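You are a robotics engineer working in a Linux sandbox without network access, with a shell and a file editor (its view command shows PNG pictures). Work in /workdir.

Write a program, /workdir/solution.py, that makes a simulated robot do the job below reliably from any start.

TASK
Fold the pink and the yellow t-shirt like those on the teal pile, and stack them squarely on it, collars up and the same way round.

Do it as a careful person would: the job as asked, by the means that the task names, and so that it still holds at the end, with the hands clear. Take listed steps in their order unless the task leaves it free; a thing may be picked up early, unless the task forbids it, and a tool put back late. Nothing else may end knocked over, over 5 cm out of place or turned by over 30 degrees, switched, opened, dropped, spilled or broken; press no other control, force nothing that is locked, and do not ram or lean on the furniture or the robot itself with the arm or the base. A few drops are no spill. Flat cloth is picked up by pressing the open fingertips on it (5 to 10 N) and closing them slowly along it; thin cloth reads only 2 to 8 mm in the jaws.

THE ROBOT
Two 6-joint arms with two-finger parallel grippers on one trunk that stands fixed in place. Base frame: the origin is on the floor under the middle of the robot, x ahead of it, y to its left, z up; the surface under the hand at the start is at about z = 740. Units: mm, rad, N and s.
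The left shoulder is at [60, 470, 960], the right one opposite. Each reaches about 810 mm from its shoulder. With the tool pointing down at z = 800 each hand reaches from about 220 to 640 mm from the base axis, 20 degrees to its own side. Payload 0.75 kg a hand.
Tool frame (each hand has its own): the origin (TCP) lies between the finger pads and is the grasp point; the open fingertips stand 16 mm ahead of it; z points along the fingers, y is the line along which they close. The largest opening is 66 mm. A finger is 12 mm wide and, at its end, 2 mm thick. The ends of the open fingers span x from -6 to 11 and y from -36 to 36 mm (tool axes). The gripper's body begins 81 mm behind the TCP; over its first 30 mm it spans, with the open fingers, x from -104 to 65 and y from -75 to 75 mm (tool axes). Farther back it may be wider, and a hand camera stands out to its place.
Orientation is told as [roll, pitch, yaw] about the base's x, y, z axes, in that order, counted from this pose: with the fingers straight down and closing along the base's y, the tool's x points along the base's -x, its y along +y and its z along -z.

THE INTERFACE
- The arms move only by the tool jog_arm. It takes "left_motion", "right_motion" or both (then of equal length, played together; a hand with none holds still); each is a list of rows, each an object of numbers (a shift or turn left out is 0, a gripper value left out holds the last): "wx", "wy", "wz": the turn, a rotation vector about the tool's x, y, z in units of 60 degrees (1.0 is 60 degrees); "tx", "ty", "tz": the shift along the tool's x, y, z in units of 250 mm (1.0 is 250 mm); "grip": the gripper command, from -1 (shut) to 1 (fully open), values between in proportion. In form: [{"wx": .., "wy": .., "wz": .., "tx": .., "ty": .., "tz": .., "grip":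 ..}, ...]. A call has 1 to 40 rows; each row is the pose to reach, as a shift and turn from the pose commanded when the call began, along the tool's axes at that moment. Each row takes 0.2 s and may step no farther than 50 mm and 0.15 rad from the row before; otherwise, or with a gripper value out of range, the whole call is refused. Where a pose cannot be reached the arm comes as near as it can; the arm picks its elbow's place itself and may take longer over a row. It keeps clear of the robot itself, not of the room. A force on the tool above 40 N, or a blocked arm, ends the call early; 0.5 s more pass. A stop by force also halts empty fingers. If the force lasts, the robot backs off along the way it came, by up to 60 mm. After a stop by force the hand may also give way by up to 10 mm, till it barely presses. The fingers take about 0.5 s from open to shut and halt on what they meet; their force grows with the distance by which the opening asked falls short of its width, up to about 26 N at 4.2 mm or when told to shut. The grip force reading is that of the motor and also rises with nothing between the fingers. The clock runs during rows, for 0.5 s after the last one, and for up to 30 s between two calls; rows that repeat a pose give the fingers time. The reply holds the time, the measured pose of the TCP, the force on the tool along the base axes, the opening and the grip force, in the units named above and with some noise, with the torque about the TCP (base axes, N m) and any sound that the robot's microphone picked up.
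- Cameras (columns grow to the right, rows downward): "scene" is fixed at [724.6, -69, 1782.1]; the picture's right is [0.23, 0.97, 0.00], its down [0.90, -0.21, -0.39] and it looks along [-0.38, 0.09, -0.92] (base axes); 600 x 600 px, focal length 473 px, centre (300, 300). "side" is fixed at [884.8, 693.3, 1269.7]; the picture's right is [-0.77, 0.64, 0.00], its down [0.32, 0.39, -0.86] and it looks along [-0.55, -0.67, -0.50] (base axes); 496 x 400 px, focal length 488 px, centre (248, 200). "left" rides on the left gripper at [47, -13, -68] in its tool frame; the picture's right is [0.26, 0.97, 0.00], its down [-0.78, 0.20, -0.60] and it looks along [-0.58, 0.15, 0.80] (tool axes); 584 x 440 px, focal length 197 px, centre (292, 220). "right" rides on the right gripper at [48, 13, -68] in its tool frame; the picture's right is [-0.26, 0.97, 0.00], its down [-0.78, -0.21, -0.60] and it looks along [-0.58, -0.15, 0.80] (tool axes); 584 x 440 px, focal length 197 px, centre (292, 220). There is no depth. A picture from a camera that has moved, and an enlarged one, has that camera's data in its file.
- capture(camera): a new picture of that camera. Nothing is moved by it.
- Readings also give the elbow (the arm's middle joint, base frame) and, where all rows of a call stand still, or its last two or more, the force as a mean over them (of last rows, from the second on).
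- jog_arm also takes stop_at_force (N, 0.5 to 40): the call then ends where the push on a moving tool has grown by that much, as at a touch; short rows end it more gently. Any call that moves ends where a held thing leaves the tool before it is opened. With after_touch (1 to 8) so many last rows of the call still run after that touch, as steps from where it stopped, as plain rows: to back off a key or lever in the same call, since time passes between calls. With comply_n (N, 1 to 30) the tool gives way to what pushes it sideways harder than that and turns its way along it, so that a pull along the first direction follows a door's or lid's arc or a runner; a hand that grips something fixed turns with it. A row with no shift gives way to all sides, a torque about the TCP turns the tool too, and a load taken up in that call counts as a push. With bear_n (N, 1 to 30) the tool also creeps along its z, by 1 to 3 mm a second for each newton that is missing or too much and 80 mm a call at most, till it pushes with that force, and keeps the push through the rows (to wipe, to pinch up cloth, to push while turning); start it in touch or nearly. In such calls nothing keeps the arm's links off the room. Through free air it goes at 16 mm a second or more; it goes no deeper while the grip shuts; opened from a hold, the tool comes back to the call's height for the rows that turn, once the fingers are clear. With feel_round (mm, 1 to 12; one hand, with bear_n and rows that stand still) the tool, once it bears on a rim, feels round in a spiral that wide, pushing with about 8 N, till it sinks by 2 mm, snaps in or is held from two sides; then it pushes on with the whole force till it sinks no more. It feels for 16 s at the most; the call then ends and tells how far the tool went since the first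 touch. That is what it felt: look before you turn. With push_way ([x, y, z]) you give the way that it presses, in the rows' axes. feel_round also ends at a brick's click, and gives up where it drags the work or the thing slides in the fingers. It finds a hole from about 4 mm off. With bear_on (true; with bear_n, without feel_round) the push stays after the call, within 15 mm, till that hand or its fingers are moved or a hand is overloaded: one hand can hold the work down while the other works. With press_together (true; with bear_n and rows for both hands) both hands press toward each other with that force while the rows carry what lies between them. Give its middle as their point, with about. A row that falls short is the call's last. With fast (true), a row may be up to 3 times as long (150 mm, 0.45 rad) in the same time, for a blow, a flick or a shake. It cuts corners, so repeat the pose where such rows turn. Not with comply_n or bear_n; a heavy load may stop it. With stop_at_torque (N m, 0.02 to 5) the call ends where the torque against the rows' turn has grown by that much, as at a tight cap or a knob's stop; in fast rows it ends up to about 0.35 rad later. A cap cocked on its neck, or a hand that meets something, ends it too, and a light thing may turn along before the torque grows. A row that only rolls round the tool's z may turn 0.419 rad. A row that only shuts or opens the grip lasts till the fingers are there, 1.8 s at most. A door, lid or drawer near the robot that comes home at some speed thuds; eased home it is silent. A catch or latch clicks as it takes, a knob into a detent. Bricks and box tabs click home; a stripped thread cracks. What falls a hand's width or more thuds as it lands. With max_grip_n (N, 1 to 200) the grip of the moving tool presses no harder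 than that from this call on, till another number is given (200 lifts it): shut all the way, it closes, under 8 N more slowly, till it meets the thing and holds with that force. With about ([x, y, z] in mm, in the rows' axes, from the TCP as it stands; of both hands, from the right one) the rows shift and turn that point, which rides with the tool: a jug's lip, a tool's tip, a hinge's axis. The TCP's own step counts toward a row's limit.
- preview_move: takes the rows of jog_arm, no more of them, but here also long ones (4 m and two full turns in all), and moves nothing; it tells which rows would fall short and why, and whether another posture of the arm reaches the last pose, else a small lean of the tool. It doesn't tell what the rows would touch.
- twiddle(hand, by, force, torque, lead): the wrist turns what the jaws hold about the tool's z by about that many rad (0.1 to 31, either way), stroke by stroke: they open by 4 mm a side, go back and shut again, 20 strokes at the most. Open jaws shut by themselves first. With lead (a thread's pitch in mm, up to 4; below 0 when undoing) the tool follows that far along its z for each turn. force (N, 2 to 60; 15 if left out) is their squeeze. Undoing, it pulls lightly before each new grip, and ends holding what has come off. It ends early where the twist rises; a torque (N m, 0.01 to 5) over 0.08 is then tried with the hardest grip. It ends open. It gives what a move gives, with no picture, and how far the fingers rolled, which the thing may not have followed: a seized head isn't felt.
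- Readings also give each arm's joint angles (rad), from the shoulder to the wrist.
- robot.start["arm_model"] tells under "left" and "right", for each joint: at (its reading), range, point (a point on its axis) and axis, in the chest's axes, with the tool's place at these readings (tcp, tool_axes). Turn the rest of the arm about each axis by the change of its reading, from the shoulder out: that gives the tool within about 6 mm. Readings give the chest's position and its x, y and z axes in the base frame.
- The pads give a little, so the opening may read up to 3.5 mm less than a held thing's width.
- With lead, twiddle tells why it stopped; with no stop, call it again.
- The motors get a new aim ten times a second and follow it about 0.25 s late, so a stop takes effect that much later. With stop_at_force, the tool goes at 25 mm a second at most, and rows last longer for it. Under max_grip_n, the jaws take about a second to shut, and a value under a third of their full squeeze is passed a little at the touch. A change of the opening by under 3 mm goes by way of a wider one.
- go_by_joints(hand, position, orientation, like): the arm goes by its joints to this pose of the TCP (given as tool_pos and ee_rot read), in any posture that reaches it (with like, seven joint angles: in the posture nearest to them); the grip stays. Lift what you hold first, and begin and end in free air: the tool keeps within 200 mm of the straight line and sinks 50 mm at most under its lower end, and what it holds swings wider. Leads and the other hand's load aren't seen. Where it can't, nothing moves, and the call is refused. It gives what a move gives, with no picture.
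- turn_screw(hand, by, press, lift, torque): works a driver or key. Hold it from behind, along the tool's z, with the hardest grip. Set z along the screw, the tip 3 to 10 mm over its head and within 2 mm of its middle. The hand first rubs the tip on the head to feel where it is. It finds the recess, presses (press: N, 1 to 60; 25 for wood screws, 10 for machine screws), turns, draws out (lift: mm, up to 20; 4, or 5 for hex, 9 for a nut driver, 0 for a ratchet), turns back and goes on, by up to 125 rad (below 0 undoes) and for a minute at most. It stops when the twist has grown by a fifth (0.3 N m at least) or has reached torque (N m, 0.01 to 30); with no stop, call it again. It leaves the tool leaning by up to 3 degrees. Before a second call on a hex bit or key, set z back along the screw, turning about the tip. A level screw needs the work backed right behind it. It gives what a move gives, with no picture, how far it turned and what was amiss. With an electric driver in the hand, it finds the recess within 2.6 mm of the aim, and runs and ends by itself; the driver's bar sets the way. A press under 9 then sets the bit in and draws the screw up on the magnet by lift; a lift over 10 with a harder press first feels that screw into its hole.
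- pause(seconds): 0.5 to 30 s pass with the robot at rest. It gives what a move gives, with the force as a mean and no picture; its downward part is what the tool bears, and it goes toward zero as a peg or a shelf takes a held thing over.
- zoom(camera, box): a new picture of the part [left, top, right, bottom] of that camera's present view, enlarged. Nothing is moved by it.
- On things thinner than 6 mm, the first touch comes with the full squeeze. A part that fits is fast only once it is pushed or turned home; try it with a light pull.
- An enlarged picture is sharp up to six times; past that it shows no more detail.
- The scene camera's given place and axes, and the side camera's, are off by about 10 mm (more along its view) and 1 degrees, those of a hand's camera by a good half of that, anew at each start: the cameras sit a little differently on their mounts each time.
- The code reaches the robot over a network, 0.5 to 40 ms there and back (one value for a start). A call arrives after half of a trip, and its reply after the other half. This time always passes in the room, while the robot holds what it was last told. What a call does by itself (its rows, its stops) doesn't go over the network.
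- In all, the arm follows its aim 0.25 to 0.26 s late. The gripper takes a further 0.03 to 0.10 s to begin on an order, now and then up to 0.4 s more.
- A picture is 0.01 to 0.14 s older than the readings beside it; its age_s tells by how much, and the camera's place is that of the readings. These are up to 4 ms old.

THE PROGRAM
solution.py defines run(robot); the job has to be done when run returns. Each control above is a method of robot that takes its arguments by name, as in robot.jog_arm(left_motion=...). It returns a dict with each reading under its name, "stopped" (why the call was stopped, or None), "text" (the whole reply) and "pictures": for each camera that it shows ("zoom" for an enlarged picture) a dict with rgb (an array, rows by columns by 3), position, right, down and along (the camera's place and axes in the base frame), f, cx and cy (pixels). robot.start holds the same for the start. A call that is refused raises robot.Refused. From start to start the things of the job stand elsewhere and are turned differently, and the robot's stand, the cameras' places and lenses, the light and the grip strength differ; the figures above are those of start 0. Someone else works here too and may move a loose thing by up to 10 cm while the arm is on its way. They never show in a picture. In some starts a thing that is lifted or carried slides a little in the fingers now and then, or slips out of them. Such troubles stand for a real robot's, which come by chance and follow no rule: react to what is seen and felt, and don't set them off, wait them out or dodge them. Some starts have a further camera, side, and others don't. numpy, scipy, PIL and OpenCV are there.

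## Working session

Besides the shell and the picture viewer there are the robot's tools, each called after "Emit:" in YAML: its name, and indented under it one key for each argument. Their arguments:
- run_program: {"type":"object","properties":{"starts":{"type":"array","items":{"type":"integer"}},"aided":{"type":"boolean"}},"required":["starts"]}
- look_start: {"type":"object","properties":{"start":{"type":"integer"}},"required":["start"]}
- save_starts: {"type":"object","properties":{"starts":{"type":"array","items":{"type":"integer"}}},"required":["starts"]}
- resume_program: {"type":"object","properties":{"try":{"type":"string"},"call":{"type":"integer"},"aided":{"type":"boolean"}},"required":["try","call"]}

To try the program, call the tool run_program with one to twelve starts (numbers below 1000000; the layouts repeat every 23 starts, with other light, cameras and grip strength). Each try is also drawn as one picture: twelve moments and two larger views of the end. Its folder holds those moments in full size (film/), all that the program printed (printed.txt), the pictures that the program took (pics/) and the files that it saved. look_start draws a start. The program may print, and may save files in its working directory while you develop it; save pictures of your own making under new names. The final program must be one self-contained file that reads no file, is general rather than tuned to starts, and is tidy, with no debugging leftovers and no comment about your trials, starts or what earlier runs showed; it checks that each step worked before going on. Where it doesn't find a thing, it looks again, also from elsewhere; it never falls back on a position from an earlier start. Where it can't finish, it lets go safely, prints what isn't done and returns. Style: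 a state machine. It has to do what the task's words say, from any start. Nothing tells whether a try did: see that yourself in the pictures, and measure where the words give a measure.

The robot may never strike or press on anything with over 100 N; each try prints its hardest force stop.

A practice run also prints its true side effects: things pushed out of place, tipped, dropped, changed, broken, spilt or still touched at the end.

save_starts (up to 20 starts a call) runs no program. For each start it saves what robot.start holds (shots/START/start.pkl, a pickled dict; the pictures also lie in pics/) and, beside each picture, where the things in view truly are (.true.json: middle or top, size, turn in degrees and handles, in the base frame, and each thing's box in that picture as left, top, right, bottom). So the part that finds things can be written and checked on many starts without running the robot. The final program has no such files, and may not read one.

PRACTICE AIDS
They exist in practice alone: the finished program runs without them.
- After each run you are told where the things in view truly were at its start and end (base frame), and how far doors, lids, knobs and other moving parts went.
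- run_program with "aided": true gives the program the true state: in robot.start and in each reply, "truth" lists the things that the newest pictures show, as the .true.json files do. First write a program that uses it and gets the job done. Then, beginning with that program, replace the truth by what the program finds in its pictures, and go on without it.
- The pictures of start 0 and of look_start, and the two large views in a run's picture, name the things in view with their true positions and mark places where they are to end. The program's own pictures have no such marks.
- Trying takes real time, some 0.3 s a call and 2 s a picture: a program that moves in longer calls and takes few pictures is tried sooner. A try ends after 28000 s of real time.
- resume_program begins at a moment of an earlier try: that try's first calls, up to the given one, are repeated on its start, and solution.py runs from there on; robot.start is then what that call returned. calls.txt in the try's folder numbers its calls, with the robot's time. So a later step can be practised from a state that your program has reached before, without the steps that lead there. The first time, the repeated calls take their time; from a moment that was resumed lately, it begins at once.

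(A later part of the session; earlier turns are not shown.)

```bash
cd /workdir && cat src/b_vision.py
```

```text
# -------------------------------------------------------------------- vision

MAP_ORIGIN, MAP_CELL, MAP_SIZE = vec(100, -850), 2., (475, 850)
PILE_LENGTH, PILE_WIDTH, PILE_HEIGHT = 212., 180., 42.


def seam(*corners):
    """Points 8 mm apart along a line on the flat shirt, each as (down from the collar, across from the middle)."""
    corners = np.array(corners, float)
    run = np.r_[0, np.cumsum(norm(np.diff(corners, axis=0)))]
    return np.stack([np.interp(np.arange(0, run[-1], 8), run, values) for values in corners.T], -1)


HEM_LINES = [seam((330, -156), (427, -155), (427, 155), (330, 156))]
SIDE_LINES = [seam((427, 0), (427, 155), (210, 158)),                                       # hem and side seam
              seam((45, 145), (25, 100), (15, 72), (9, 62), (0, 52), (6, 40), (12, 10))]    # shoulder and collar
CORNER_LINES = [seam((427, 0), (427, 155), (272, 157))]
SLEEVE_LINES = [seam((104, 244), (66, 187), (37, 128)), seam((104, 244), (186, 200), (183, 180))]


class Frame(namedtuple('Frame', 'origin angle hand', defaults=(1,))):
    """Axes on the table: the first points along angle, the second to its left, or its right with hand -1."""

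    @property
    def axes(self):
        return np.stack([toward(self.angle), self.hand * toward(self.angle + 90)])

    def point(self, along, across):
        return self.origin + np.stack(np.broadcast_arrays(along, across), -1) @ self.axes

    def local(self, points):
        return (points - self.origin) @ self.axes.T


Box = namedtuple('Box', 'frame length width')


def projection(picture):
    """The matrix that takes a point of the base frame to a pixel."""
    lens = np.array([[picture['f'], 0, picture['cx']], [0, picture['f'], picture['cy']], [0, 0, 1]])
    turn = np.stack([picture['right'], picture['down'], picture['along']])
    return lens @ np.c_[turn, -turn @ picture['position']]


def pixel(picture, point):
    u, v, depth = projection(picture) @ vec(*point, 1)
    return vec(u, v) / depth


def remounted(picture, error):
    """The picture with its camera shifted and turned by the six parts of the error."""
    turn = Rotation.from_rotvec(np.radians(error[3:])).as_matrix()
    return {**picture, 'position': picture['position'] + error[:3],
            **{axis: turn @ picture[axis] for axis in ('right', 'down', 'along')}}


def from_above(picture, height):
    """The picture as a map of the level plane at this height."""
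    x, y = MAP_ORIGIN
    plane = np.array([[MAP_CELL, 0, x], [0, MAP_CELL, y], [0, 0, TABLE_Z + height], [0, 0, 1]])
    rgb = cv2.GaussianBlur(np.maximum(picture['rgb'], 1).astype(np.uint8), (3, 3), .8)
    return cv2.warpPerspective(rgb, projection(picture) @ plane, MAP_SIZE,
                               flags=cv2.INTER_LINEAR | cv2.WARP_INVERSE_MAP)


def chroma(rgb):
    return -np.diff(np.log(rgb.astype(np.float32) + 4), axis=-1)


def cells(points):
    column, row = np.moveaxis(np.rint((points - MAP_ORIGIN) / MAP_CELL).astype(int), -1, 0)
    return row.clip(0, MAP_SIZE[1] - 1), column.clip(0, MAP_SIZE[0] - 1)


def points_of(mask):
    return np.argwhere(mask)[:, ::-1] * MAP_CELL + MAP_ORIGIN


def grid(first, second):
    return np.stack(np.meshgrid(first, second, indexing='ij'), -1)


def disc(radius):
    return cv2.getStructuringElement(cv2.MORPH_ELLIPSE, (2 * int(radius / MAP_CELL) + 1,) * 2)


def opened(mask, radius):
    return cv2.morphologyEx(mask.astype(np.uint8), cv2.MORPH_OPEN, disc(radius))


class Patch:
    """The cloth of one colour, seen from above."""

    def __init__(self, colour, height, camera, coloured, hidden):
        self.colour, self.height, self.camera = colour, height, camera
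        contours, _ = cv2.findContours(cv2.morphologyEx(coloured, cv2.MORPH_CLOSE, disc(6)),
                                       cv2.RETR_EXTERNAL, cv2.CHAIN_APPROX_NONE)
        contour = max(contours, key=cv2.contourArea)
        self.mask = cv2.fillPoly(np.zeros_like(coloured), [contour], 1)
        self.outline = contour[:, 0] * MAP_CELL + MAP_ORIGIN
        self.hidden = cv2.dilate(hidden, disc(8)) > 0
        self.edges = self.outline[~self.hidden[cells(self.outline)]]
        self.points = points_of(self.mask)
        self.middle = self.points.mean(0)
        self.area = len(self.points) * MAP_CELL ** 2
        within, without = (cv2.distanceTransform(mask, cv2.DIST_L2, 5) for mask in (self.mask, 1 - self.mask))
        self.depth = (within - without) * MAP_CELL
        self.printed = np.zeros_like(coloured)

    def inside(self, point, depth, jaw=vec(0, 0)):
        """The point nearest to the given one that lies this deep in the cloth, as do those at jaw to either side."""
        room = np.min([self.depth[cells(self.points + k * jaw)] + 10 * abs(k) for k in (-1, 0, 1)], axis=0)
        deep = self.points[room >= min(depth, room.max())]
        return deep[norm(deep - point).argmin()]

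    def corner(self, frame, way, among=True):
        """The point of the outline that lies farthest this way in the frame."""
        return self.outline[np.where(among, frame.local(self.outline) @ way, -np.inf).argmax()]

    def extent(self, frame, axis, position, band=8):
        """Where the cloth begins and ends along one axis of the frame, at a position on the other."""
        local = frame.local(self.points)
        distance = np.abs(local[:, 1 - axis] - position)
        values = local[distance < distance.min() + band, axis]
        return values.min(), values.max()

    def box(self, angle):
        """The rectangle that the cloth fills, its length taken along the side nearest to angle."""
        centre, _, turn = cv2.minAreaRect(self.outline.astype(np.float32))
        start = Frame(vec(*centre), angle + wrap(turn - angle, 90))

        def misfit(q):
            return (np.abs(Frame(q[:2], q[2]).local(self.outline)) - q[3:] / 2).max(1)

        size = np.ptp(start.local(self.outline), axis=0) - 10
        q = least_squares(misfit, [*centre, start.angle, *size], loss='soft_l1', f_scale=3).x
        return Box(Frame(q[:2], q[2]), *q[3:])

    def top_of_pile(self, size):
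        """The frame of a folded shirt of this size, along it toward the collar; a part of it in view is enough."""
        if len(self.edges) < 60:
            raise Mishap('too little of the pile is in view')
        shrink = (self.colour == 'teal') * (PILE_HEIGHT - 8) / (self.camera[2] - TABLE_Z)       # its sides show as well
        half = size / 2

        def misfit(q):
            frame = Frame(q[:2], q[2])
            below, local = frame.local(self.camera[:2]), frame.local(self.edges)
            high, low = half + shrink * np.maximum(0, below - half), -half + shrink * np.minimum(0, below + half)
            return np.maximum(local - high, low - local).max(1)

        corner = vec(self.edges[:, 0].min() + half[0], self.edges[:, 1].max() - half[1])
        q = least_squares(misfit, [*corner, 0], loss='cauchy', f_scale=3).x
        return Frame(q[:2], q[2])

    def find(self, lines, anchor, hand, angles):
        """Lay lines of the flat shirt on the outline; gives the shirt's frame and the share of each line that fits."""
        line, starts = np.concatenate(lines), []
        inner = line + 25 * (vec(150, 0) - line) / norm(vec(150, 0) - line)[:, None]
        for angle in angles:
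            turned = Frame(vec(0, 0), angle, hand)
            origins = self.outline[::2, None] - turned.point(*anchor)
            on, beside = (self.depth[cells(origins + turned.point(*points.T))] for points in (line, inner))
            cost = (np.minimum(np.abs(on), 20) + 20 * (beside < 0)).mean(1)
            starts.append((cost.min(), *origins[cost.argmin(), 0], angle))

        def misfit(q, points=line):
            places = (Frame(q[:2], q[2], hand).point(*points.T) - MAP_ORIGIN) / MAP_CELL
            return ndimage.map_coordinates(self.depth, places.T[::-1], order=1, output=float, mode='nearest')

        q = least_squares(misfit, min(starts)[1:], loss='cauchy', f_scale=6, x_scale=[1, 1, .3]).x
        return Frame(q[:2], q[2], hand), [np.interp(np.abs(misfit(q, part)), [7, 20], [1, 0]).mean() for part in lines]

    def far_side(self):
        """Fit the far half of a shirt that lies across the table; its frame's second axis points away."""
        def merit(found):
            along, across = found[0].local(self.outline).T
            spilt = (along < -20) | (along > 450) | (across > np.where(along < 215, 265, 178))
            return vec(.65, .35) @ found[1] - spilt.mean()

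        return max((self.find(SIDE_LINES, (427, 140), hand, np.arange(-33, 34, 3) - 90 * hand) for hand in (1, -1)),
                   key=merit)

    def far_hem(self):
        """The shirt's frame if its hem is the far edge, or None."""
        frame, fits = self.find(HEM_LINES, (427, 140), 1, np.arange(-36, 37, 3))
        return frame if fits[0] > .9 and not self.hidden[cells(frame.point(427, vec(-150, 150)))].any() else None

    def far_corner(self):
        """The place of a hem corner that points away from the robot, or None."""
        frame, fits = self.find(CORNER_LINES, (427, 140), 1, np.arange(-78, -11, 3))
        corner = frame.point(427, 155)
        return corner if fits[0] > .9 and corner[0] > self.outline[:, 0].max() - 25 else None

    def far_sleeve(self):
        """The shirt's frame as given by a sleeve that sticks out from the far edge, or None."""
        for hand in (1, -1):
            frame, fits = self.find(SLEEVE_LINES, (98, 235), hand, 180 + hand * np.arange(-10, 111, 4))
            armpit, cuff = cells(frame.point(205, 180)), cells(frame.point(104, 244))
            if min(fits) > .85 and self.depth[armpit] < -5 and not (self.hidden[armpit] or self.hidden[cuff]):
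                return frame
        return None

    def print_share(self, frame, along, across):
        """How much of this part of the cloth shows the white print."""
        return self.printed[cells(frame.point(*grid(np.arange(*along, 2), np.arange(*across, 2)).T))].mean()


class Eyes:
    """A camera that looks down on the table."""

    def __init__(self, robot, camera, error):
        self.robot, self.camera, self.error = robot, camera, error
        self.whole = None                               # its last whole picture
        self.tone, self.brightness = vec(0, 0), 0.      # how it shows the bare table

    def capture(self):
        self.whole = remounted(self.robot.capture(camera=self.camera)['pictures'][self.camera], self.error)
        return self.whole

    def zoom(self, xy, size):
        u, v, depth = projection(self.whole) @ vec(*xy, TABLE_Z, 1)
        rows, columns = self.whole['rgb'].shape[:2]
        half = int(min(size / 2 * self.whole['f'] / depth, rows / 2, columns / 2))
        u, v = int(np.clip(u / depth, half, columns - half)), int(np.clip(v / depth, half, rows - half))
        reply = self.robot.zoom(camera=self.camera, box=[u - half, v - half, u + half, v + half])
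        return remounted(reply['pictures']['zoom'], self.error)

    def learn_table(self, xy):
        """Learn the table's colour from the area round xy."""
        top = from_above(self.capture(), 0)[cells(xy + grid(np.arange(-155, 155, 6), np.arange(-250, 250, 6)))]
        top = top[top[..., 1] >= .75 * np.percentile(top[..., 1], 75)]
        self.tone, self.brightness = np.median(chroma(top), 0), np.median(top[:, 1])

    def table_edge(self):
        """The x of the table's near edge."""
        self.learn_table(vec(625, 0))
        xs = np.arange(130, 560, 2.)
        profile = np.median(from_above(self.whole, 0)[cells(grid(xs, np.arange(-110, 110, 2)))], axis=1)
        unlike = 3 * norm(chroma(profile) - self.tone) + np.abs(np.log((profile[:, 1] + 4) / self.brightness))
        step = np.minimum(unlike[:-6], .8) - unlike[6:]
        beyond = np.maximum.accumulate(unlike[::-1])[::-1][6:]
        return xs[3:-3][(step - beyond).argmax()]

    def patch(self, picture, colour, height):
        view = from_above(picture, height)
        red, yellow = np.moveaxis(chroma(view) - self.tone, -1, 0)
        strength = {'yellow': np.where(red > -.15, yellow / .64, 0),
                    'pink': np.where((red > .08) & (yellow < .05), (red - yellow) / .66, 0),
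                    'teal': -red / .85}[colour]
        strength = strength * np.interp(view[..., 1], [240, 252], [1, 2])       # glare washes colours out
        lit = view.max(-1) > .27 * self.brightness
        sure = opened((strength > .3) & lit, 8) > 0
        if sure.sum() * MAP_CELL ** 2 < 2500:
            return None
        level = min(1, np.percentile(strength[sure], 35))
        coloured = opened((strength > .45 * level) & lit, 4)
        dark = view.max(-1) < np.where(yellow < -.1, .8, .45) * self.brightness        # the arms are black and grey
        patch = Patch(colour, height, picture['position'], coloured, opened(dark & (coloured == 0), 6))
        patch.printed = (strength < .55 * level) & (view[..., 1] > .8 * self.brightness) & (patch.depth > 4)
        return patch

    def look(self, colour, height=4.):
        """The cloth of this colour, from an enlarged picture, or None."""
        rough = self.patch(self.capture(), colour, height)
        if rough is None:
            return None
        low, high = rough.outline.min(0), rough.outline.max(0)
        return self.patch(self.zoom((low + high) / 2, norm(high - low) + 100), colour, height)

    def require_unmoved(self, patch):
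        now = self.patch(self.capture(), patch.colour, patch.height)
        if now and (cv2.dilate(patch.mask | patch.hidden, disc(10))[cells(now.points)] == 0).sum() > 350:
            raise Moved(f'the {patch.colour} cloth has been moved')

    def fingertip(self, picture, pose):
        """The pixel at which the picture shows the tips of shut fingers, or None."""
        tip = pose.tip
        sight = tip - picture['position']
        forward = unit((pose.axes[:, 2] - sight * pose.axes[2, 2] / sight[2])[:2])
        view = from_above(picture, tip[2] - TABLE_Z)
        black = (view.max(-1) < .5 * self.brightness) & (np.ptp(view, axis=-1) < .25 * view.max(-1) + 4)
        around = cv2.circle(np.zeros(black.shape, np.uint8), [int(i) for i in cells(tip[:2])[::-1]], 35, 1, -1)
        parts, count = ndimage.label(black & (around > 0))
        if not count:
            return None
        dark = points_of(parts == 1 + np.bincount(parts.ravel())[1:].argmax())
        ahead = dark @ forward
        end = dark[ahead > ahead.max() - 6]
        if len(dark) < 100 or norm(np.ptp(end, axis=0)) > 26 or norm(end - tip[:2]).max() > 67:
            return None
        return pixel(picture, vec(*(end.mean(0) + 4 * forward), tip[2]))


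def fit_errors(sightings, touches):
    """The joint offsets and the camera error that best explain where fingertips were seen and met the table."""
    usual = vec(*[1.1, .6, .6, 2.7, 2.7] * 2, 7, 7, 15, .7, .7, .7)

    def split(q):
        return dict(zip(HANDS, (q * usual)[:10].reshape(2, 5))), (q * usual)[10:]

    def misfit(q, tolerance):
        offsets, error = split(q)
        seen = [(pixel(remounted(picture, error), with_joints_turned(h, pose, offsets[h]).tip) - spot) * 900 / picture['f']
                for h, pose, picture, spot in sightings]
        felt = [with_joints_turned(h, pose, offsets[h]).lowest - TABLE_Z for h, pose in touches]
        misses = [vec(1.5 * miss) for miss in felt] + seen
        return np.concatenate([1.5 * q, *(miss / (1 + (norm(miss) / tolerance) ** 2) ** .4 for miss in misses)])

    q = np.zeros(16)
    for tolerance in 12, 4:
        q = least_squares(misfit, q, args=(tolerance,), ftol=1e-3).x
    return split(q)
```

```bash
cd /workdir && sed -n 1,400p src/c_job.py
```

```text
# ----------------------------------------------------------------- the job

NEAREST_X = 260.            # nearer than this the hands would meet the robot's stand
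STRIP_WIDTH = 164.          # of a shirt with both sides folded in; it settles a little wider
FOLDED_HEIGHT = 21.
SCOOP_DEPTH = 48.           # how far from its open end a folded shirt is held
MAX_PICKS, MAX_SPREADS, MAX_TURNS, MAX_RETRIES = 12, 11, 5, 3
PATIENCE = 1000.            # seconds after which no shirt is begun anew
LOOSE, FOLDED, STACKED = range(3)
Layer = namedtuple('Layer', 'colour size offset')


def hem_hand(frame):
    """The hand on whose side the hem of a shirt with this frame lies."""
    return LEFT if frame.axes[0, 1] > 0 else RIGHT


class Shirt:
    def __init__(self, colour):
        self.colour = colour
        self.stage = LOOSE
        self.hand = None        # the hand on whose side it is shaken out
        self.keeper = None      # the hand that took hold of it last
        self.at_hem = None      # the hand at a hem corner, once the other has the shoulder above it
        self.shift = 0.         # how far to the left it is laid down next
        self.span = 0.          # distance between the hands with the cloth taut
        self.collar = 0.        # direction in which the collar lies
        self.box = None         # its outline once it is folded
        self.set_aside = False
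        self.tidy = False
        self.visits = Counter()


class Job:
    """A state machine: each state is a method that returns the next state, or None at the end."""

    def __init__(self, robot):
        self.arms, self.eyes = Arms(robot), Eyes(robot, 'scene', np.zeros(6))
        self.shirts = [Shirt('pink'), Shirt('yellow')]
        self.edge = self.near = 0.      # x of the table's edge, and of the nearest place to work at
        self.free = None                # a bare place on the table
        self.home = self.pile = None    # the pile's own place, and its frame while it is away from there
        self.layers = [Layer('teal', vec(PILE_LENGTH, PILE_WIDTH), vec(0, 0))]
        self.given_up = False

    @property
    def shirt(self):
        """The shirt that is dealt with next."""
        return min(self.shirts, key=lambda shirt: (shirt.stage, shirt.set_aside))

    @property
    def top(self):
        return PILE_HEIGHT + FOLDED_HEIGHT * (len(self.layers) - 1)

    @property
    def ready_place(self):
        """Where a folded shirt lies to be taken up by both hands."""
        x = max(self.edge + 92, 435)
        return vec(x, min(165, crossing(x - 58) + 42))

    @property
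    def stacking_place(self):
        x = max(self.edge + 70, 430)
        return vec(x, -min(195, crossing(x + 52, 58) + 55))

    def run(self, state):
        failures = Counter()
        while state:
            try:
                failures[state], state = 0, state()
            except Mishap as mishap:
                print(f'{state.__name__}: {mishap}')
                failures[state] += 1
                state = self.recover(state, failures[state])

    def recover(self, state, failures):
        """The state to go on with after this one has failed so many times in a row."""
        shaking_out = state in (self.pick, self.trail, self.stretch, self.spread, self.first_side)
        if shaking_out and len(self.arms.holding()) == 1 and self.shirt.visits['trail'] < MAX_RETRIES:
            return self.trail
        self.put_down()
        if shaking_out:
            return self.plan
        if state in (self.turn_over, self.second_side, self.square_up, self.halve):
            return state if failures < MAX_RETRIES else self.plan
        if state in (self.smooth, self.flip):
            return self.swing if state == self.smooth else self.inspect
        if failures < MAX_RETRIES:
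            return state
        if state in (self.calibrate, self.make_room):
            return self.plan
        self.given_up = True
        return self.report if state in (self.survey, self.return_pile) else self.plan

    def plan(self):
        """Choose the next part of the job."""
        stage = self.shirt.stage
        if stage == FOLDED and not self.given_up:
            return self.bring if self.pile else self.fetch_pile
        if self.pile:
            return self.return_pile
        return self.pick if stage == LOOSE and not self.given_up else self.report

    def report(self):
        for shirt in self.shirts:
            if shirt.stage != STACKED or not shirt.tidy:
                lack = ('folded and stacked', 'stacked', 'lying squarely on the pile')[shirt.stage]
                print(f'not done: the {shirt.colour} shirt is not {lack}')
        if self.pile:
            print('not done: the pile is not back in its place')

    # ------------------------------------------------------------ helpers

    def lift_hands(self, held):
        """Raise both hands; those that hold nothing open first and then go aside."""
        aim, empty = self.arms.aim, [h for h in HANDS if h not in held]
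        self.arms.move(Leg({h: aim[h].shifted(z=3) for h in empty}, 0., rows=3),
                       Leg({h: at(h, aim[h].tip[:2], max(180, aim[h].tip[2] - TABLE_Z)) for h in HANDS}), aside(*empty))

    def put_down(self):
        """Lay down what the hands hold, open them and clear the table."""
        arms = self.arms
        for _ in range(MAX_RETRIES):
            try:
                held = arms.holding()
                self.lift_hands(held)
                if held:
                    ys = {h: 110 * SIDE[h] * (len(held) - 1) + 90 * bool(self.pile) for h in held}
                    arms.move(Leg({h: at(h, (self.near + 170, ys[h]), 480) for h in held}),
                              Leg({h: at(h, (self.near + 70, ys[h]), 30) for h in held}))
                    arms.release(*held)
                return
            except Mishap as mishap:
                print(f'put_down: {mishap}')

    def look_down(self, hand, xy, colour, height):
        """Look for the cloth with a hand's camera, from above xy."""
        arms = self.arms
        turning = [Leg({hand: at(hand, xy, 280, tilt=37, roll=roll)}, OPEN, step=110) for roll in (70, 155)]
        arms.move(*turning, rest(1))
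        eyes = Eyes(arms.robot, hand, arms.camera_error(hand))
        eyes.learn_table(vec(self.edge + 220, xy[1]))
        patch = eyes.look(colour, height)
        arms.move(turning[0], parked(hand))
        return patch

    def see(self, colour=None, height=4.):
        """The cloth of this colour; if it is not found, look with the arms out of the way, then from the hands."""
        colour, arms = colour or self.shirt.colour, self.arms
        patch, empty = self.eyes.look(colour, height), [h for h in HANDS if not arms.holds(h)]
        if patch is None and empty:
            arms.move(parked(*empty))
            patch = self.eyes.look(colour, height)
        for hand in empty if len(empty) == 2 else ():
            patch = patch or self.look_down(hand, vec(self.edge + 250, 350 * SIDE[hand]), colour, height)
        if patch is None:
            raise Mishap(f'no {colour} cloth is in view')
        return patch

    def see_pile(self):
        """The frame of the pile, as told by its top layer."""
        layer = self.layers[-1]
        patch = self.see(layer.colour, self.top - 3)
        if len(patch.edges) < .8 * len(patch.outline):
            patch = self.look_down(RIGHT, patch.middle, layer.colour, self.top - 3) or patch
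        frame = patch.top_of_pile(layer.size)
        return frame._replace(origin=frame.origin - layer.offset)

    def pinch(self, patch, wishes, opening=.1, top=0.):
        """Pinch cloth that lies at the height top; wishes gives (point, heading, tilt) for each hand."""
        def poses(shares):
            return {h: pressing(h, points[h], top, shares[h], *wishes[h][1:]).shifted(*-lag[h]) for h in wishes}

        arms, light = self.arms, dict.fromkeys(wishes, .1)
        push, lag = dict.fromkeys(wishes, 1.), dict.fromkeys(wishes, np.zeros(3))
        for attempt in range(MAX_RETRIES):
            grip, points = opening + .15 * attempt, {}
            for hand, (point, *posture) in wishes.items():
                jaw = at(hand, point, top, *posture).axes[:2, 1] * 16.5 * (grip + 1)
                points[hand] = patch.inside(point, 8 + 4 * attempt, jaw)
                if overreach(hand, points[hand]) > 25:
                    raise Mishap(f'the cloth at {points[hand].round()} is beyond the {hand} hand')
            if not attempt:
                arms.move(Leg(raised(poses(light), 90), grip, step=110), Leg(raised(poses(light), 45)))
                lag = {h: np.clip(arms.lag(h), (-6, -6, 0), (6, 6, 15)) for h in wishes}
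                if not arms.holding():
                    self.eyes.require_unmoved(patch)
            reopen = [Leg({h: arms.aim[h].shifted(z=12) for h in wishes}, grip, rows=2)] if attempt else []
            touching, pressed = poses(light), poses(push)
            try:
                arms.move(*reopen, Leg(raised(touching, 22)), Leg(touching), Leg(pressed, step=SLOW_STEP),
                          Leg(raised(pressed, -1), SHUT, SLOW_STEP))
            except Mishap:
                push = {h: push[h] - .25 for h in wishes}
                continue
            push = {h: push[h] + np.clip((12 - arms.support(h)) / 10, .1, .7) for h in wishes}
            least = TWO_LAYERS if attempt < MAX_RETRIES - 1 else HELD_WIDTH
            wishes = {h: wish for h, wish in wishes.items() if arms.opening(h) < least}
            if not wishes:
                return
        raise Mishap('the fingers did not catch the cloth')

    def pinch_both(self, patch, wishes, opening=.1):
        """Pinch with both hands or with neither, so that the cloth stays as it lies."""
        try:
            self.pinch(patch, wishes, opening)
        except Mishap:
            if self.arms.holding():
                self.arms.let_go(*self.arms.holding())
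            raise

    def within_reach(self, hand, points, slack):
        """Those of the points at which the hand can pinch."""
        return points[(points[:, 0] > max(self.edge, NEAREST_X)) & (overreach(hand, points) < slack)
                      & (norm(points - SHOULDER[hand][:2]) > 250)]

    def laying_x(self, margin):
        """Where the hands end when they lay the shirt down, so that its far side stays in reach."""
        return self.near + margin - np.interp(self.near, [350, 420], [0, 35])

    def lay(self, ends, hang, end_height=6.):
        """Swing the shirt, which hangs this long, outward, let it touch down and draw it toward the robot up to ends."""
        def both(ahead, height, step=70.):
            return Leg({h: at(h, ends[h] + vec(ahead, 0), height) for h in HANDS}, step=step)

        out = min(hang + 50, *(farthest_x(h, ends[h][1], hang + 15) - ends[h][0] for h in HANDS))
        self.arms.move(both(max(out - 330, 380 - self.near), hang + 60), rest(4), both(out, hang + 15, 145), rest(1),
                       both(out, hang - 35), both(55, end_height + 65, 80),
                       Leg({h: at(h, ends[h], end_height, radial(h, ends[h]) / 2) for h in HANDS}, step=40))
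        self.arms.require_hold(*HANDS)

    def fold_over(self, ways, outward=1.):
        """Carry what the hands hold over in an arc; outward is how far the fingers point away from the shoulder."""
        def arc(hand, k):
            xy = self.arms.measured(hand).tip[:2] + ways[hand] * (2 * k + 1 - np.cos(np.pi * k)) / 4
            return at(hand, xy, .4 * norm(ways[hand]) * np.sin(np.pi * k) + 12 * k, outward * radial(hand, xy))

        self.arms.move(*(Leg({h: arc(h, k) for h in ways}, step=45) for k in np.linspace(0, 1, 9)[1:]))

    def slide(self, hand, patch, start, goal, top, heading, force=8.):
        """Press the open fingertips on a thing this high, with this force at least, and draw it along."""
        def above(xy, height, **leg):
            return Leg(raised({hand: at(hand, xy, top, heading, 25)}, height), OPEN, **leg)

        def press(xy):
            nonlocal level
            for _ in range(6):
                arms.move(Leg({hand: pressing(hand, xy, level, 1, heading, 25)}, step=45))
                lack = force - arms.support(hand)
                if lack < 3 or level < top - 45:
                    break
                level -= min(lack, 8)

        arms, level = self.arms, top - 4
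        arms.move(above(start, 110, step=110), above(start, 45, rows=2))
        if patch:
            self.eyes.require_unmoved(patch)
        arms.move(above(start, 0, rows=2))
        press(start)
        began = arms.measured(hand).tip[:2]
        for share in .15, .55, 1:
            press(start + share * (goal - start))
        press(goal + np.clip(goal - start - (arms.measured(hand).tip[:2] - began), -45, 45))
        end = arms.measured(hand).tip[:2]
        arms.move(above(end, 20, rows=2), above(end, 120), parked(hand))

    def shove(self, patch, spots, pivot, way, turn):
        """Press the shut fingertips on two spots of the cloth, shift it by way and turn it about the pivot."""
        def tips(k):
            frame = Frame(pivot + k * (way + 10 * unit(way)), 1.07 * k * turn)
            return {h: at(h, frame.point(*spots[h] - pivot), -8, -70 * SIDE[h], 38).shifted(z=-lag[h]) for h in HANDS}

        arms, lag = self.arms, dict.fromkeys(HANDS, 0.)
        arms.move(Leg(raised(tips(0), 100), SHUT, step=110), Leg(raised(tips(0), 55)))
        lag = {h: np.clip(arms.lag(h)[2], 0, 12) for h in HANDS}
        self.eyes.require_unmoved(patch)
        arms.move(Leg(tips(0), rows=3), *(Leg(tips(k), step=30) for k in np.linspace(0, 1, 7)[1:]),
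                  Leg(raised(tips(1), 100)), aside(*HANDS))

    def slide_pile(self, goal, tolerance):
        """Slide the pile until it lies at the goal."""
        def in_reach(xy):
            return xy - max(0, overreach(RIGHT, xy) + 8) * toward(radial(RIGHT, xy))

        for _ in range(5):
            self.pile = self.see_pile()
            start = end = self.pile.origin
            if self.home is None:
                self.home = start
            if norm(goal - start) < tolerance:
                return
            if norm(in_reach(goal) - in_reach(start)) < 70:
                end = goal
            elif overreach(RIGHT, start) > 15:
                end = in_reach(start) - 10 * toward(radial(RIGHT, start))
            else:
                end = in_reach(start + (1.04 if len(self.layers) == 1 else 1) * (goal - start))
            offset = max(in_reach(start) - start, in_reach(end) - end, key=norm)
            before = self.eyes.patch(self.eyes.whole, self.layers[-1].colour, self.top - 3)
            self.slide(RIGHT, before, start + offset, end + offset, self.top - 4 * len(self.layers), 20,
                       15 if len(self.layers) > 1 else 10)
        raise Mishap('the pile does not slide into place')

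    # ------------------------------------------------------------ getting ready

    def survey(self):
        """Find the table's edge, the shirts and a free place between them."""
        self.arms.move(parked(*HANDS))
        self.edge = self.eyes.table_edge()
        self.near = max(self.edge, NEAREST_X + 15)
        spans = {shirt: self.see(shirt.colour).outline[:, 1] for shirt in self.shirts}
        left, right = self.shirts = sorted(spans, key=lambda shirt: -spans[shirt].mean())
        left.hand, right.hand = HANDS
        self.free = vec(max(self.edge + 80, 410), np.clip((spans[left].min() + spans[right].max()) / 2, -50, 50))
        return self.calibrate

    def feel_table(self, poses):
        """Lower the shut fingers step by step until the table holds them; gives each hand's reading there."""
        arms, touches = self.arms, {}
        arms.move(Leg(raised(poses, 70), SHUT, step=110), Leg(raised(poses, 22), rows=2))
        for height in range(15, -42, -7):
            before = {h: arms.measured(h).tip[2] for h in poses if h not in touches}
            if before:
                arms.move(Leg({h: poses[h].shifted(z=height) for h in before}))
                touches.update({h: arms.read(h) for h in before
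                                if before[h] - arms.measured(h).tip[2] < 2.5 and arms.support(h) > 5})
        arms.move(Leg(raised(poses, 70)))
        return touches.items()

    def calibrate(self):
        """Show the fingertips to the camera and touch the table, to learn the errors of the joints and the camera."""
        arms, eyes, (x, y) = self.arms, self.eyes, self.free
        sightings, touches = [], []
        for roll, places in ((-90, [(620, 320, 45), (x + 70, 215, 5)]),
                             (90, [(x + 40, 300, -90), (690, 110, -55), (x + 20, 75, -95)])):
            arms.move(aside(*HANDS))
            for out, across, heading in places:
                arms.move(Leg({h: at(h, (out, across * SIDE[h]), 170, heading * SIDE[h], 80, roll * SIDE[h])
                               for h in HANDS}, SHUT, step=110), rest(1))
                picture = eyes.zoom((out, 0), 2.5 * across + 330)
                sightings += [(h, arms.read(h), picture, eyes.fingertip(picture, arms.read(h))) for h in HANDS]
        sightings = [sighting for sighting in sightings if sighting[3] is not None]
        arms.move(Leg({h: at(h, (x, y + 130 * SIDE[h]), 200) for h in HANDS}, step=110))
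        for out, across, heading, tilt in ((0, 110, -45, -10), (0, 70, -90, 45), (60, 80, -40, 40), (50, 110, 5, 30)):
            touches += self.feel_table({h: at(h, (x + out, y + across * SIDE[h]), 0, heading * SIDE[h], tilt)
                                        for h in HANDS})
        arms.move(aside(*HANDS), parked(*HANDS))
        offsets, eyes.error = fit_errors(sightings, touches)
        arms.set_offsets(offsets)
        self.edge = eyes.table_edge()
        self.near = max(self.edge, NEAREST_X + 15)
        return self.make_room

    def make_room(self):
        """Slide the waiting shirt outward, off the part of the table that folding needs."""
        waiting = self.shirts[1]
        patch, side = self.see(waiting.colour, 15), SIDE[waiting.hand]
        lack = np.interp(self.near, [300, 440], [320, 390]) - (side * patch.outline[:, 1]).min()
        if lack > 20:
            start = np.maximum(patch.middle - vec(0, 30 * side), (min(330, patch.middle[0] + 45), -np.inf))
            self.slide(waiting.hand, patch, start, start + vec(0, side * lack), 16, 0, 5)
        return self.plan

    # ------------------------------------------------------------ shaking out

    def pick(self):
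        """Pinch the tip of cloth that sticks out most."""
        shirt = self.shirt
        shirt.visits = Counter(pick=shirt.visits['pick'] + 1, flip=shirt.visits['flip'])
        if shirt.visits['pick'] > MAX_PICKS or self.arms.reply['t'] > PATIENCE:
            self.given_up = True
            return self.plan
        patch = self.see(height=8)
        for hand in shirt.hand, OTHER[shirt.hand]:
            outline = self.within_reach(hand, patch.edges, 0)
            if len(outline):
                tip = outline[norm(outline - patch.middle).argmax()]
                self.pinch(patch, {hand: (patch.inside(tip, 14),)}, .4)
                return self.trail
        self.arms.move(parked(*HANDS))
        raise Mishap('no part of the shirt is seen in reach')

    def trail(self):
        """Hang the shirt from one hand, trail it on the table and pinch its far end with the other."""
        arms, shirt = self.arms, self.shirt
        shirt.visits['trail'] += 1
        if not arms.holding() or shirt.visits['trail'] > MAX_RETRIES:
            raise Mishap('no good hold was found')
        hand = arms.holding()[0]
        other, side = OTHER[hand], SIDE[hand]
        x, y = np.clip(self.edge + 130, 370, 545), -110 * side
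        way, height = (np.interp(x, [450, 545], [570, 530]), 35) if hand == shirt.hand else (470, 100)
        self.lift_hands([hand])
        arms.move(Leg({hand: at(hand, (x - 30, y + 250 * side), 530)}, step=90), Leg({hand: at(hand, (x, y), 525)}),
                  rest(4), Leg({hand: at(hand, (x, y + 70 * side), 445)}, step=50),
                  Leg({hand: at(hand, (max(x, self.edge + 130), y + way * side), height, -45 * side, 20)}, step=60))
        arms.require_hold(hand)
        patch = self.see(height=8)
        outline = self.within_reach(other, patch.edges, 15)
        if not len(outline):
```

```bash
cd /workdir && sed -n 400,760p src/c_job.py
```

```text
        if not len(outline):
            raise Mishap('the trailing end is out of reach')
        self.pinch(patch, {other: (outline[norm(outline - arms.aim[hand].tip[:2]).argmax()],)}, .15)
        shirt.keeper, shirt.at_hem, shirt.shift = other, None, 0.
        return self.stretch

    def stretch(self):
        """Draw the hands apart until the cloth is taut, to learn how far apart they hold it."""
        arms, shirt = self.arms, self.shirt
        asked, lift = min(335 if shirt.at_hem else 300, max(240, arms.span() + 40)), [Leg(raised(arms.aim, 90))]
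        while True:
            arms.move(*lift, Leg({h: at(h, (self.near / 2 + 350, SIDE[h] * asked / 2), 360, -30 * SIDE[h], 50)
                                  for h in HANDS}, rows=2, step=80), rest(1))
            if len(arms.holding()) == 1:
                return self.trail
            arms.require_hold(*HANDS)
            shirt.span = arms.span()
            if asked - shirt.span > 30 or asked > 520:
                shirt.visits['lay'] = 0
                return self.spread
            asked, lift = shirt.span + 66, []

    def next_hold(self, patch):
        """Which hand shifts to which point, which is at the hem if they then hold a side, and where to lay it next."""
        shirt, aim, hem, sleeve = self.shirt, self.arms.aim, patch.far_hem(), patch.far_sleeve()
        if hem:
            hand = OTHER[shirt.hand]
            lack = 95 - crossing(aim[hand].tip[0] + 240)
            return hand, hem.point(427, 155 * SIDE[hand]), None, -SIDE[hand] * np.clip(lack, 0, 150)
        if sleeve:
            hand = LEFT if sleeve.axes[:, 1].sum() < 0 else RIGHT
            return hand, sleeve.point(55, 148), OTHER[hand], 0.
        corner = patch.far_corner()
        if corner is not None and shirt.span > 440:
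            hand = min(HANDS, key=lambda h: norm(corner - aim[h].tip[:2]) - 40 * (h == shirt.keeper))
            return hand, corner, hand, 0.
        outline = patch.edges if len(patch.edges) else patch.outline
        return OTHER[shirt.keeper], outline[outline[:, 0].argmax()], None, 0.

    def spread(self):
        """Lay the shirt out and shift one hand, until it lies open with a side seam toward the robot."""
        arms, shirt = self.arms, self.shirt
        shirt.visits.update(['spread', 'lay'])
        if shirt.visits['spread'] > MAX_SPREADS:
            raise Mishap('no side of the shirt was found')
        hang = np.interp(shirt.span, [380, 440], [450, 365])
        if shirt.at_hem:
            hang = 385 if shirt.visits['turn'] else 410
        self.lay({h: vec(self.laying_x(25), shirt.shift + SIDE[h] * max(110, shirt.span / 2 - 11)) for h in HANDS},
                 hang, 12)
        patch = self.see()
        frame, fits = patch.far_side()
        if fits[0] > .8 and fits[1] > .6 and abs(wrap(frame.angle - 90, 180)) < 27:
            shirt.at_hem = hem_hand(frame)
        if shirt.at_hem and patch.area > 72000:
            arms.release(*HANDS)
            return self.turn_over
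        hand, point, at_hem, shift = self.next_hold(patch)
        point = patch.inside(point, 14)
        lack = 25 - crossing(point[0]) - SIDE[hand] * point[1]
        nearer = np.clip(shirt.shift + SIDE[hand] * .8 * lack, -170, 170)
        if overreach(hand, point) > 12 and shirt.visits['lay'] < 3 and abs(nearer - shirt.shift) > 20:
            shirt.shift = nearer
            arms.move(Leg(raised(arms.aim, 90)))
            return self.spread
        arms.let_go(hand)
        if overreach(hand, point) > 25 or norm(point - arms.aim[OTHER[hand]].tip[:2]) < 190:
            return self.trail
        self.pinch(patch, {hand: (point,)})
        shirt.keeper, shirt.at_hem, shirt.shift = hand, at_hem, shift
        return self.stretch

    # ------------------------------------------------------------ folding

    def turn_over(self):
        """Take the shirt by its far side, to turn it until it lies flat and face up, and then once more."""
        shirt, patch = self.shirt, self.see()
        shirt.visits['turn'] += 1
        if patch.area < 65000 or shirt.visits['turn'] > MAX_TURNS:
            return self.plan
        (frame, fits), sleeve = patch.far_side(), patch.far_sleeve()
        ready = min(fits) > .75 and patch.area > 100000 and patch.print_share(frame, (75, 215), (-25, 60)) > .02
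        if ready:
            shoulder = frame.point(np.clip(patch.extent(frame, 0, 90)[0], 12, 65) + 14, 90)
        elif min(fits) > .6 or sleeve:
            frame = frame if min(fits) > .6 else sleeve
            shoulder = frame.point(50, 132)
        else:
            frame = Frame(patch.middle, 90 * SIDE[shirt.at_hem], -SIDE[shirt.at_hem])
            shoulder = patch.corner(frame, (-1, 1), norm(patch.outline - patch.corner(frame, (-1, -1))) < 275)
        shirt.at_hem = hem_hand(frame)
        points = {shirt.at_hem: patch.corner(frame, (1, 1)), OTHER[shirt.at_hem]: shoulder}
        if norm(points[LEFT] - points[RIGHT]) < 260:
            return self.plan
        self.pinch_both(patch, {h: (points[h], radial(h, points[h]) / 3) for h in HANDS}, .15)
        shirt.shift = 20 * SIDE[shirt.at_hem]
        return self.first_side if ready else self.stretch

    def first_side(self):
        """Lay the shirt face down with the near sleeve on top, and fold the near hem corner in."""
        arms, at_hem = self.arms, self.shirt.at_hem
        y, half = np.interp(self.near, [300, 440], [-20, -90]) * SIDE[at_hem], arms.span() / 2 - 5
        arms.move(Leg(raised(arms.aim, 60)))
        arms.require_hold(*HANDS)
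        self.lay({h: vec(self.laying_x(-5 if h == at_hem else 52), y + SIDE[h] * half) for h in HANDS}, 340)
        frame, fits = self.see().far_side()
        if fits[0] > .6:
            flap = np.clip(-frame.local(arms.measured(at_hem).tip[:2])[1] - 74, 40, 80)
            self.fold_over({at_hem: 2 * flap * frame.axes[1]}, .5)
        arms.release(*HANDS)
        return self.second_side

    def second_side(self):
        """Fold the far side and its sleeve in, until the shirt is as wide as the pile."""
        arms, shirt, patch = self.arms, self.shirt, self.see()
        frame, fits = patch.far_side()
        folds = vec(*(patch.extent(frame, 1, down)[0] for down in (110, 250, 370)))
        cuff = patch.corner(frame, (0, 1), np.abs(frame.local(patch.outline)[:, 0] - 120) < 55)
        tucked = frame.local(cuff)[1] < 175 and shirt.visits['turn'] < 4
        if min(fits) < .6 or folds.min() < -112 or folds.max() > -52 or np.ptp(folds) > 35 or tucked:
            return self.turn_over
        at_hem = shirt.at_hem = hem_hand(frame)
        starts = {at_hem: frame.point(np.clip(patch.extent(frame, 0, 138)[1], 390, 445) - 14, 148),
                  OTHER[at_hem]: patch.inside(cuff, 14)}
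        for h in HANDS:
            starts[h][0] = min(starts[h][0], farthest_x(h, starts[h][1], 0) + 8)
        self.pinch_both(patch, {h: (starts[h],) for h in HANDS})
        held = {h: frame.local(arms.measured(h).tip[:2])[1] for h in HANDS}
        self.fold_over({h: -np.interp(held[h], [120, 140, 250], [65, 95, 250]) * frame.axes[1] for h in HANDS})
        for _ in range(3):
            strip = self.see()
            along, across = frame.local(strip.points).T
            goal = np.clip(folds.mean() + STRIP_WIDTH, 74, 98) + np.clip(strip.extent(frame, 1, 250)[0] - folds[1], -40, 0)
            spare = {h: across[(along > 290) if h == at_hem else (along < 210)].max(initial=0) - goal for h in HANDS}
            if max(spare.values()) < 6:
                break
            arms.move(Leg({h: arms.aim[h].shifted(*-np.clip(1.6 * spare[h], 0, 28) * frame.axes[1]) for h in HANDS}, step=15))
        arms.release(*HANDS)
        shirt.collar = frame.angle + 180
        return self.square_up

    def square_up(self):
        """Shove the strip clear of the table's edge, and its hem into the reach of both hands."""
        patch, side = self.see(height=8), SIDE[self.shirt.at_hem]
        frame, length, width = patch.box(90)
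        if not (370 < length < 470 and 135 < width < 200):
            return self.plan
        x = np.clip(frame.origin[0], self.near + 22 + width / 2, max(540, self.near + 30 + width / 2))
        y = side * min(side * frame.origin[1], crossing(x - width / 2 + 18) + 14 - length / 2)
        way, turn = vec(x, y) - frame.origin, 90 - frame.angle
        if norm(way) > 18 or abs(turn) > 9:
            self.shove(patch, {h: frame.point(135 * SIDE[h], 0) for h in HANDS}, frame.origin, way, turn)
        return self.halve

    def halve(self):
        """Fold the hem over onto the shoulders."""
        arms, shirt, patch = self.arms, self.shirt, self.see(height=8)
        frame, length, width = patch.box(shirt.collar + 180)
        if not (370 < length < 470 and 135 < width < 205):
            return self.plan
        far, near, side = shirt.at_hem, OTHER[shirt.at_hem], SIDE[shirt.at_hem]
        frame = frame._replace(hand=-side)
        low, high = patch.extent(frame, 1, length / 2 - 25)
        across = {near: low + 18, far: high - 18}
        posture = {near: (75 * side, 46), far: (-70 * side, 30)}
        corners = {h: frame.point(patch.extent(frame, 0, across[h])[1] - 16, across[h]) for h in HANDS}
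        self.pinch_both(patch, {h: (corners[h], *posture[h]) for h in HANDS}, .3)

        def hem_at(along, height):
            return Leg({h: at(h, frame.point(along, .92 * across[h]), height, *posture[h]) for h in HANDS}, step=45)

        drawn = 155 - side * frame.origin[1]
        arms.move(Leg(raised(arms.aim, 50)), hem_at(drawn - 15, 150), hem_at(drawn, 230))
        arms.require_hold(*HANDS)
        collar = np.clip(np.percentile(frame.local(self.see().outline)[:, 0], 1), drawn - 290, drawn - 230)
        arms.move(*(hem_at(collar + 266 - 137 * np.sin(a), 180 * np.cos(a) + 20 * np.sin(a))
                    for a in np.radians([0, 20, 40, 60, 75, 90])))
        arms.require_hold(*HANDS)
        arms.release(*HANDS)
        return self.smooth

    def smooth(self):
        """Hold the fold down with one hand and stroke the hem flat with the other."""
        frame, length, _ = self.see(height=12).box(self.shirt.collar)
        hand = LEFT if frame.axes[0, 1] > 0 else RIGHT
        other, side = OTHER[hand], SIDE[hand]

        def stroking(along, across, height):
            return {hand: at(hand, frame.point(along - length / 2, across), height, -75 * side, 35)}

        for across in -42, 42:
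            holding = {other: at(other, frame.point(22 - length / 2, across / 2), 0, 75 * side, 45)}
            self.arms.move(Leg({**raised(holding, 90), **stroking(110, across, 100)}, OPEN, step=110),
                           Leg({**holding, **stroking(90, across, 22)}, step=30),
                           Leg(stroking(length + 35, across, 18), step=25),
                           Leg({**raised(holding, 90), **stroking(length + 55, across, 100)}))
        self.arms.move(aside(*HANDS))
        return self.swing

    def swing(self):
        """Turn the folded shirt with two fingertips until it lies ready, its open end toward the robot."""
        shirt, patch = self.shirt, self.see(height=12)
        frame, length, width = patch.box(shirt.collar)
        shirt.visits['swing'] += 1
        if not (180 < length < 255 and 135 < width < 212) or shirt.visits['swing'] > 6:
            shirt.stage = LOOSE
            return self.plan
        shirt.collar, turn, way = frame.angle, wrap(180 - frame.angle), self.ready_place - frame.origin
        more_to_fold = any(other.stage == LOOSE for other in self.shirts if other is not shirt)
        if abs(turn) < 10 + 10 * more_to_fold and (norm(way) < 20 + 4 * shirt.visits['swing'] or more_to_fold):
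            shirt.visits['swing'] = 0
            if more_to_fold:
                return self.set_aside
            shirt.stage, shirt.set_aside = FOLDED, False
            return self.scoop if self.pile else self.plan
        if abs(turn) > 40:
            spoke = frame.angle + 45 + 90 * round((45 - turn / 2 - frame.angle) / 90)
            spots = {h: frame.origin + 76 * SIDE[h] * toward(spoke) for h in HANDS}
        else:
            spots = {h: frame.point(np.interp(self.near, [340, 440], [0, 45]), -64 * SIDE[h]) for h in HANDS}
        x, y = Frame(frame.origin + way, turn).point(*spots[RIGHT] - frame.origin)
        way[1] -= max(0, y + 10 - crossing(x))
        self.shove(patch, spots, frame.origin, way, turn)
        shirt.collar = 180.
        return self.swing

    def set_aside(self):
        """Slide the first folded shirt out of the way of the second."""
        shirt, patch = self.shirt, self.see(height=12)
        goal = vec(max(425, self.edge + 105), 500)
        self.slide(LEFT, patch, patch.middle, goal, 4, -20)
        shirt.stage, shirt.set_aside = FOLDED, True
        return self.plan

    # ------------------------------------------------------------ stacking

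    def fetch_pile(self):
        """Slide the pile to where both hands reach it."""
        self.arms.move(parked(*HANDS))
        try:
            self.slide_pile(self.stacking_place, 22)
        except Moved:
            if norm(self.pile.origin - self.home) < 30:
                self.home = self.pile = None
            raise
        return self.plan

    def bring(self):
        """Slide a folded shirt that was set aside back to the pile."""
        patch = self.see(height=12)
        if norm(patch.middle - self.ready_place) > 70:
            self.slide(LEFT, patch, patch.middle, self.ready_place, 4, -20)
        return self.swing

    def scoop(self):
        """Slip a finger under each side of the folded shirt and shut the hands."""
        arms, shirt, patch = self.arms, self.shirt, self.see(height=12)
        frame, length, width = shirt.box = patch.box(0)
        shirt.visits['scoop'] += 1
        along, inside = SCOOP_DEPTH - length / 2, max(46, width / 2 - 40)
        across = outside = max(width / 2, *np.abs(patch.extent(frame, 1, along, 14))) + 13
        arms.move(sides(frame, along, outside + 45, 170, 20, 90, grip=.85, step=100),
                  sides(frame, along, outside, 70, 52, 90, 60))
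        self.eyes.require_unmoved(patch)
        arms.move(sides(frame, along, outside, 20, 52, 90, 60), sides(frame, along, outside, -7, 52, 90, 60, rows=3))
        eased = {h: arms.support(h) / 2.7 for h in HANDS}       # a finger that presses digs in and sticks

        def grazing(half):
            return {h: pose.shifted(z=eased[h]) for h, pose in sides(frame, along, half, -7, 52, 90, 60).poses.items()}

        try:
            for _ in range(16):
                arms.move(Leg(grazing(across), step=10))
                stuck = [h for h in HANDS if SIDE[h] * arms.lag(h)[:2] @ frame.axes[1] > 10]
                eased.update({h: eased[h] + 2 for h in stuck})
                if not stuck and across == inside:
                    break
                across = across if stuck else max(inside, across - 10)
            arms.move(Leg(grazing(across + 1), SHUT))
            if min(map(arms.opening, HANDS)) < (BOTH_HALVES if shirt.visits['scoop'] < MAX_RETRIES else TWO_LAYERS):
                raise Mishap('the fingers did not get under the shirt')
        except Mishap:
            arms.move(Leg(raised(arms.aim, 4), .85), Leg(raised(grazing(outside + 10), 8), step=20))
            raise
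        return self.flip

    def flip(self):
        """Draw the shirt taut and roll the hands over, so that it comes down on the pile face up, its fold first."""
        arms, pile, top, (frame, length, width) = self.arms, self.pile, self.top, self.shirt.box
        start, hang = SCOOP_DEPTH - length / 2, length - SCOOP_DEPTH
        end = length / 2 - SCOOP_DEPTH - 3
        try:
            for half in width / 2 - vec(34, 27, 20, 13):
                arms.move(sides(frame, start, half, 45, 72, 90, step=20))
                if 2 * half - arms.span() > 13:
                    break
            half = arms.span() / 2 + 2
            arms.move(sides(frame, start + 30, half, 120, 85, 120), sides(frame, start + 60, half, top + hang + 30, 85, 170),
                      sides(pile, end - hang - 18, half, top + hang + 36, 85, 180), rest(2))
            arms.require_hold(*HANDS)
            skew = (arms.lag(LEFT) - arms.lag(RIGHT)) * vec(.5, 0, .5)
            legs = [sides(pile, end - back, half, top + height, tilt, roll) for back, height, tilt, roll in
                    ((hang + 18, hang - 4, 85, 195), (.63 * hang, .82 * hang, 82, 225), (.21 * hang, .46 * hang, 77, 255),
                     (0, 17, 70, 270))]
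            arms.move(*(Leg({h: leg.poses[h].shifted(*-SIDE[h] * skew) for h in HANDS}, step=35) for leg in legs))
        finally:
            self.withdraw()
        return self.inspect

    def withdraw(self):
        """Draw the rolled hands out sideways, each while the other holds the shirt in place, and roll them back."""
        arms, held = self.arms, dict(self.arms.aim)
        middle = (held[LEFT].tip + held[RIGHT].tip) / 2
        here = Frame(middle[:2], self.pile.angle)

        def off(hand, outward, up):
            return {hand: held[hand].shifted(*outward * SIDE[hand] * here.axes[1], up)}

        arms.move(Leg(off(LEFT, 0, 1), AJAR, rows=3), Leg(off(LEFT, 60, 9), step=20), Leg(off(LEFT, 60, 50)),
                  Leg(off(LEFT, -5, 50), SHUT), Leg(off(LEFT, -5, -13), step=25),
                  Leg(off(RIGHT, 0, 1), AJAR, rows=3), Leg(off(RIGHT, 60, 9), step=20),
                  Leg({**off(LEFT, 5, 60), **off(RIGHT, 75, 60)}),
                  *(sides(here, 0, 190, middle[2] - TABLE_Z + 170, 60, roll, step=100) for roll in (220, 110)), parked(*HANDS))

    def inspect(self):
        """See whether the shirt lies folded and face up, squarely on the pile."""
        shirt, pile, patch = self.shirt, self.pile, self.see(height=self.top + FOLDED_HEIGHT - 3)
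        frame, length, width = patch.box(pile.angle)
        shirt.visits['flip'] += 1
        shirt.tidy = (norm(frame.origin - pile.origin) < 32 and abs(frame.angle - pile.angle) < 13
                      and 175 < length < 250 and 145 < width < 222 and patch.print_share(frame, (-90, 30), (-45, 45)) > .03)
        if not shirt.tidy and shirt.visits['flip'] < MAX_RETRIES and self.arms.reply['t'] < PATIENCE - 60:
            return self.unstack
        shirt.stage = STACKED
        self.layers.append(Layer(shirt.colour, vec(length, width), frame.origin - pile.origin))
        return self.plan

    def unstack(self):
        """Take a shirt that came down badly off the pile, to fold it anew."""
        patch = self.see(height=self.top)
        point = patch.inside(self.pile.point(-20, 40), 20)
        if np.abs(self.pile.local(point)).max() < PILE_WIDTH / 2:
            self.pinch(patch, {RIGHT: (point,)}, top=self.top + 4)
            self.arms.move(Leg({RIGHT: at(RIGHT, point, self.top + 480)}))
            self.put_down()
        self.shirt.stage = LOOSE
        return self.plan

    def return_pile(self):
        """Slide the pile back to where it was."""
        self.arms.move(parked(*HANDS))
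        self.slide_pile(self.home, 20)
        self.pile = None
        return self.plan


def run(robot):
    job = Job(robot)
    job.run(job.survey)
```

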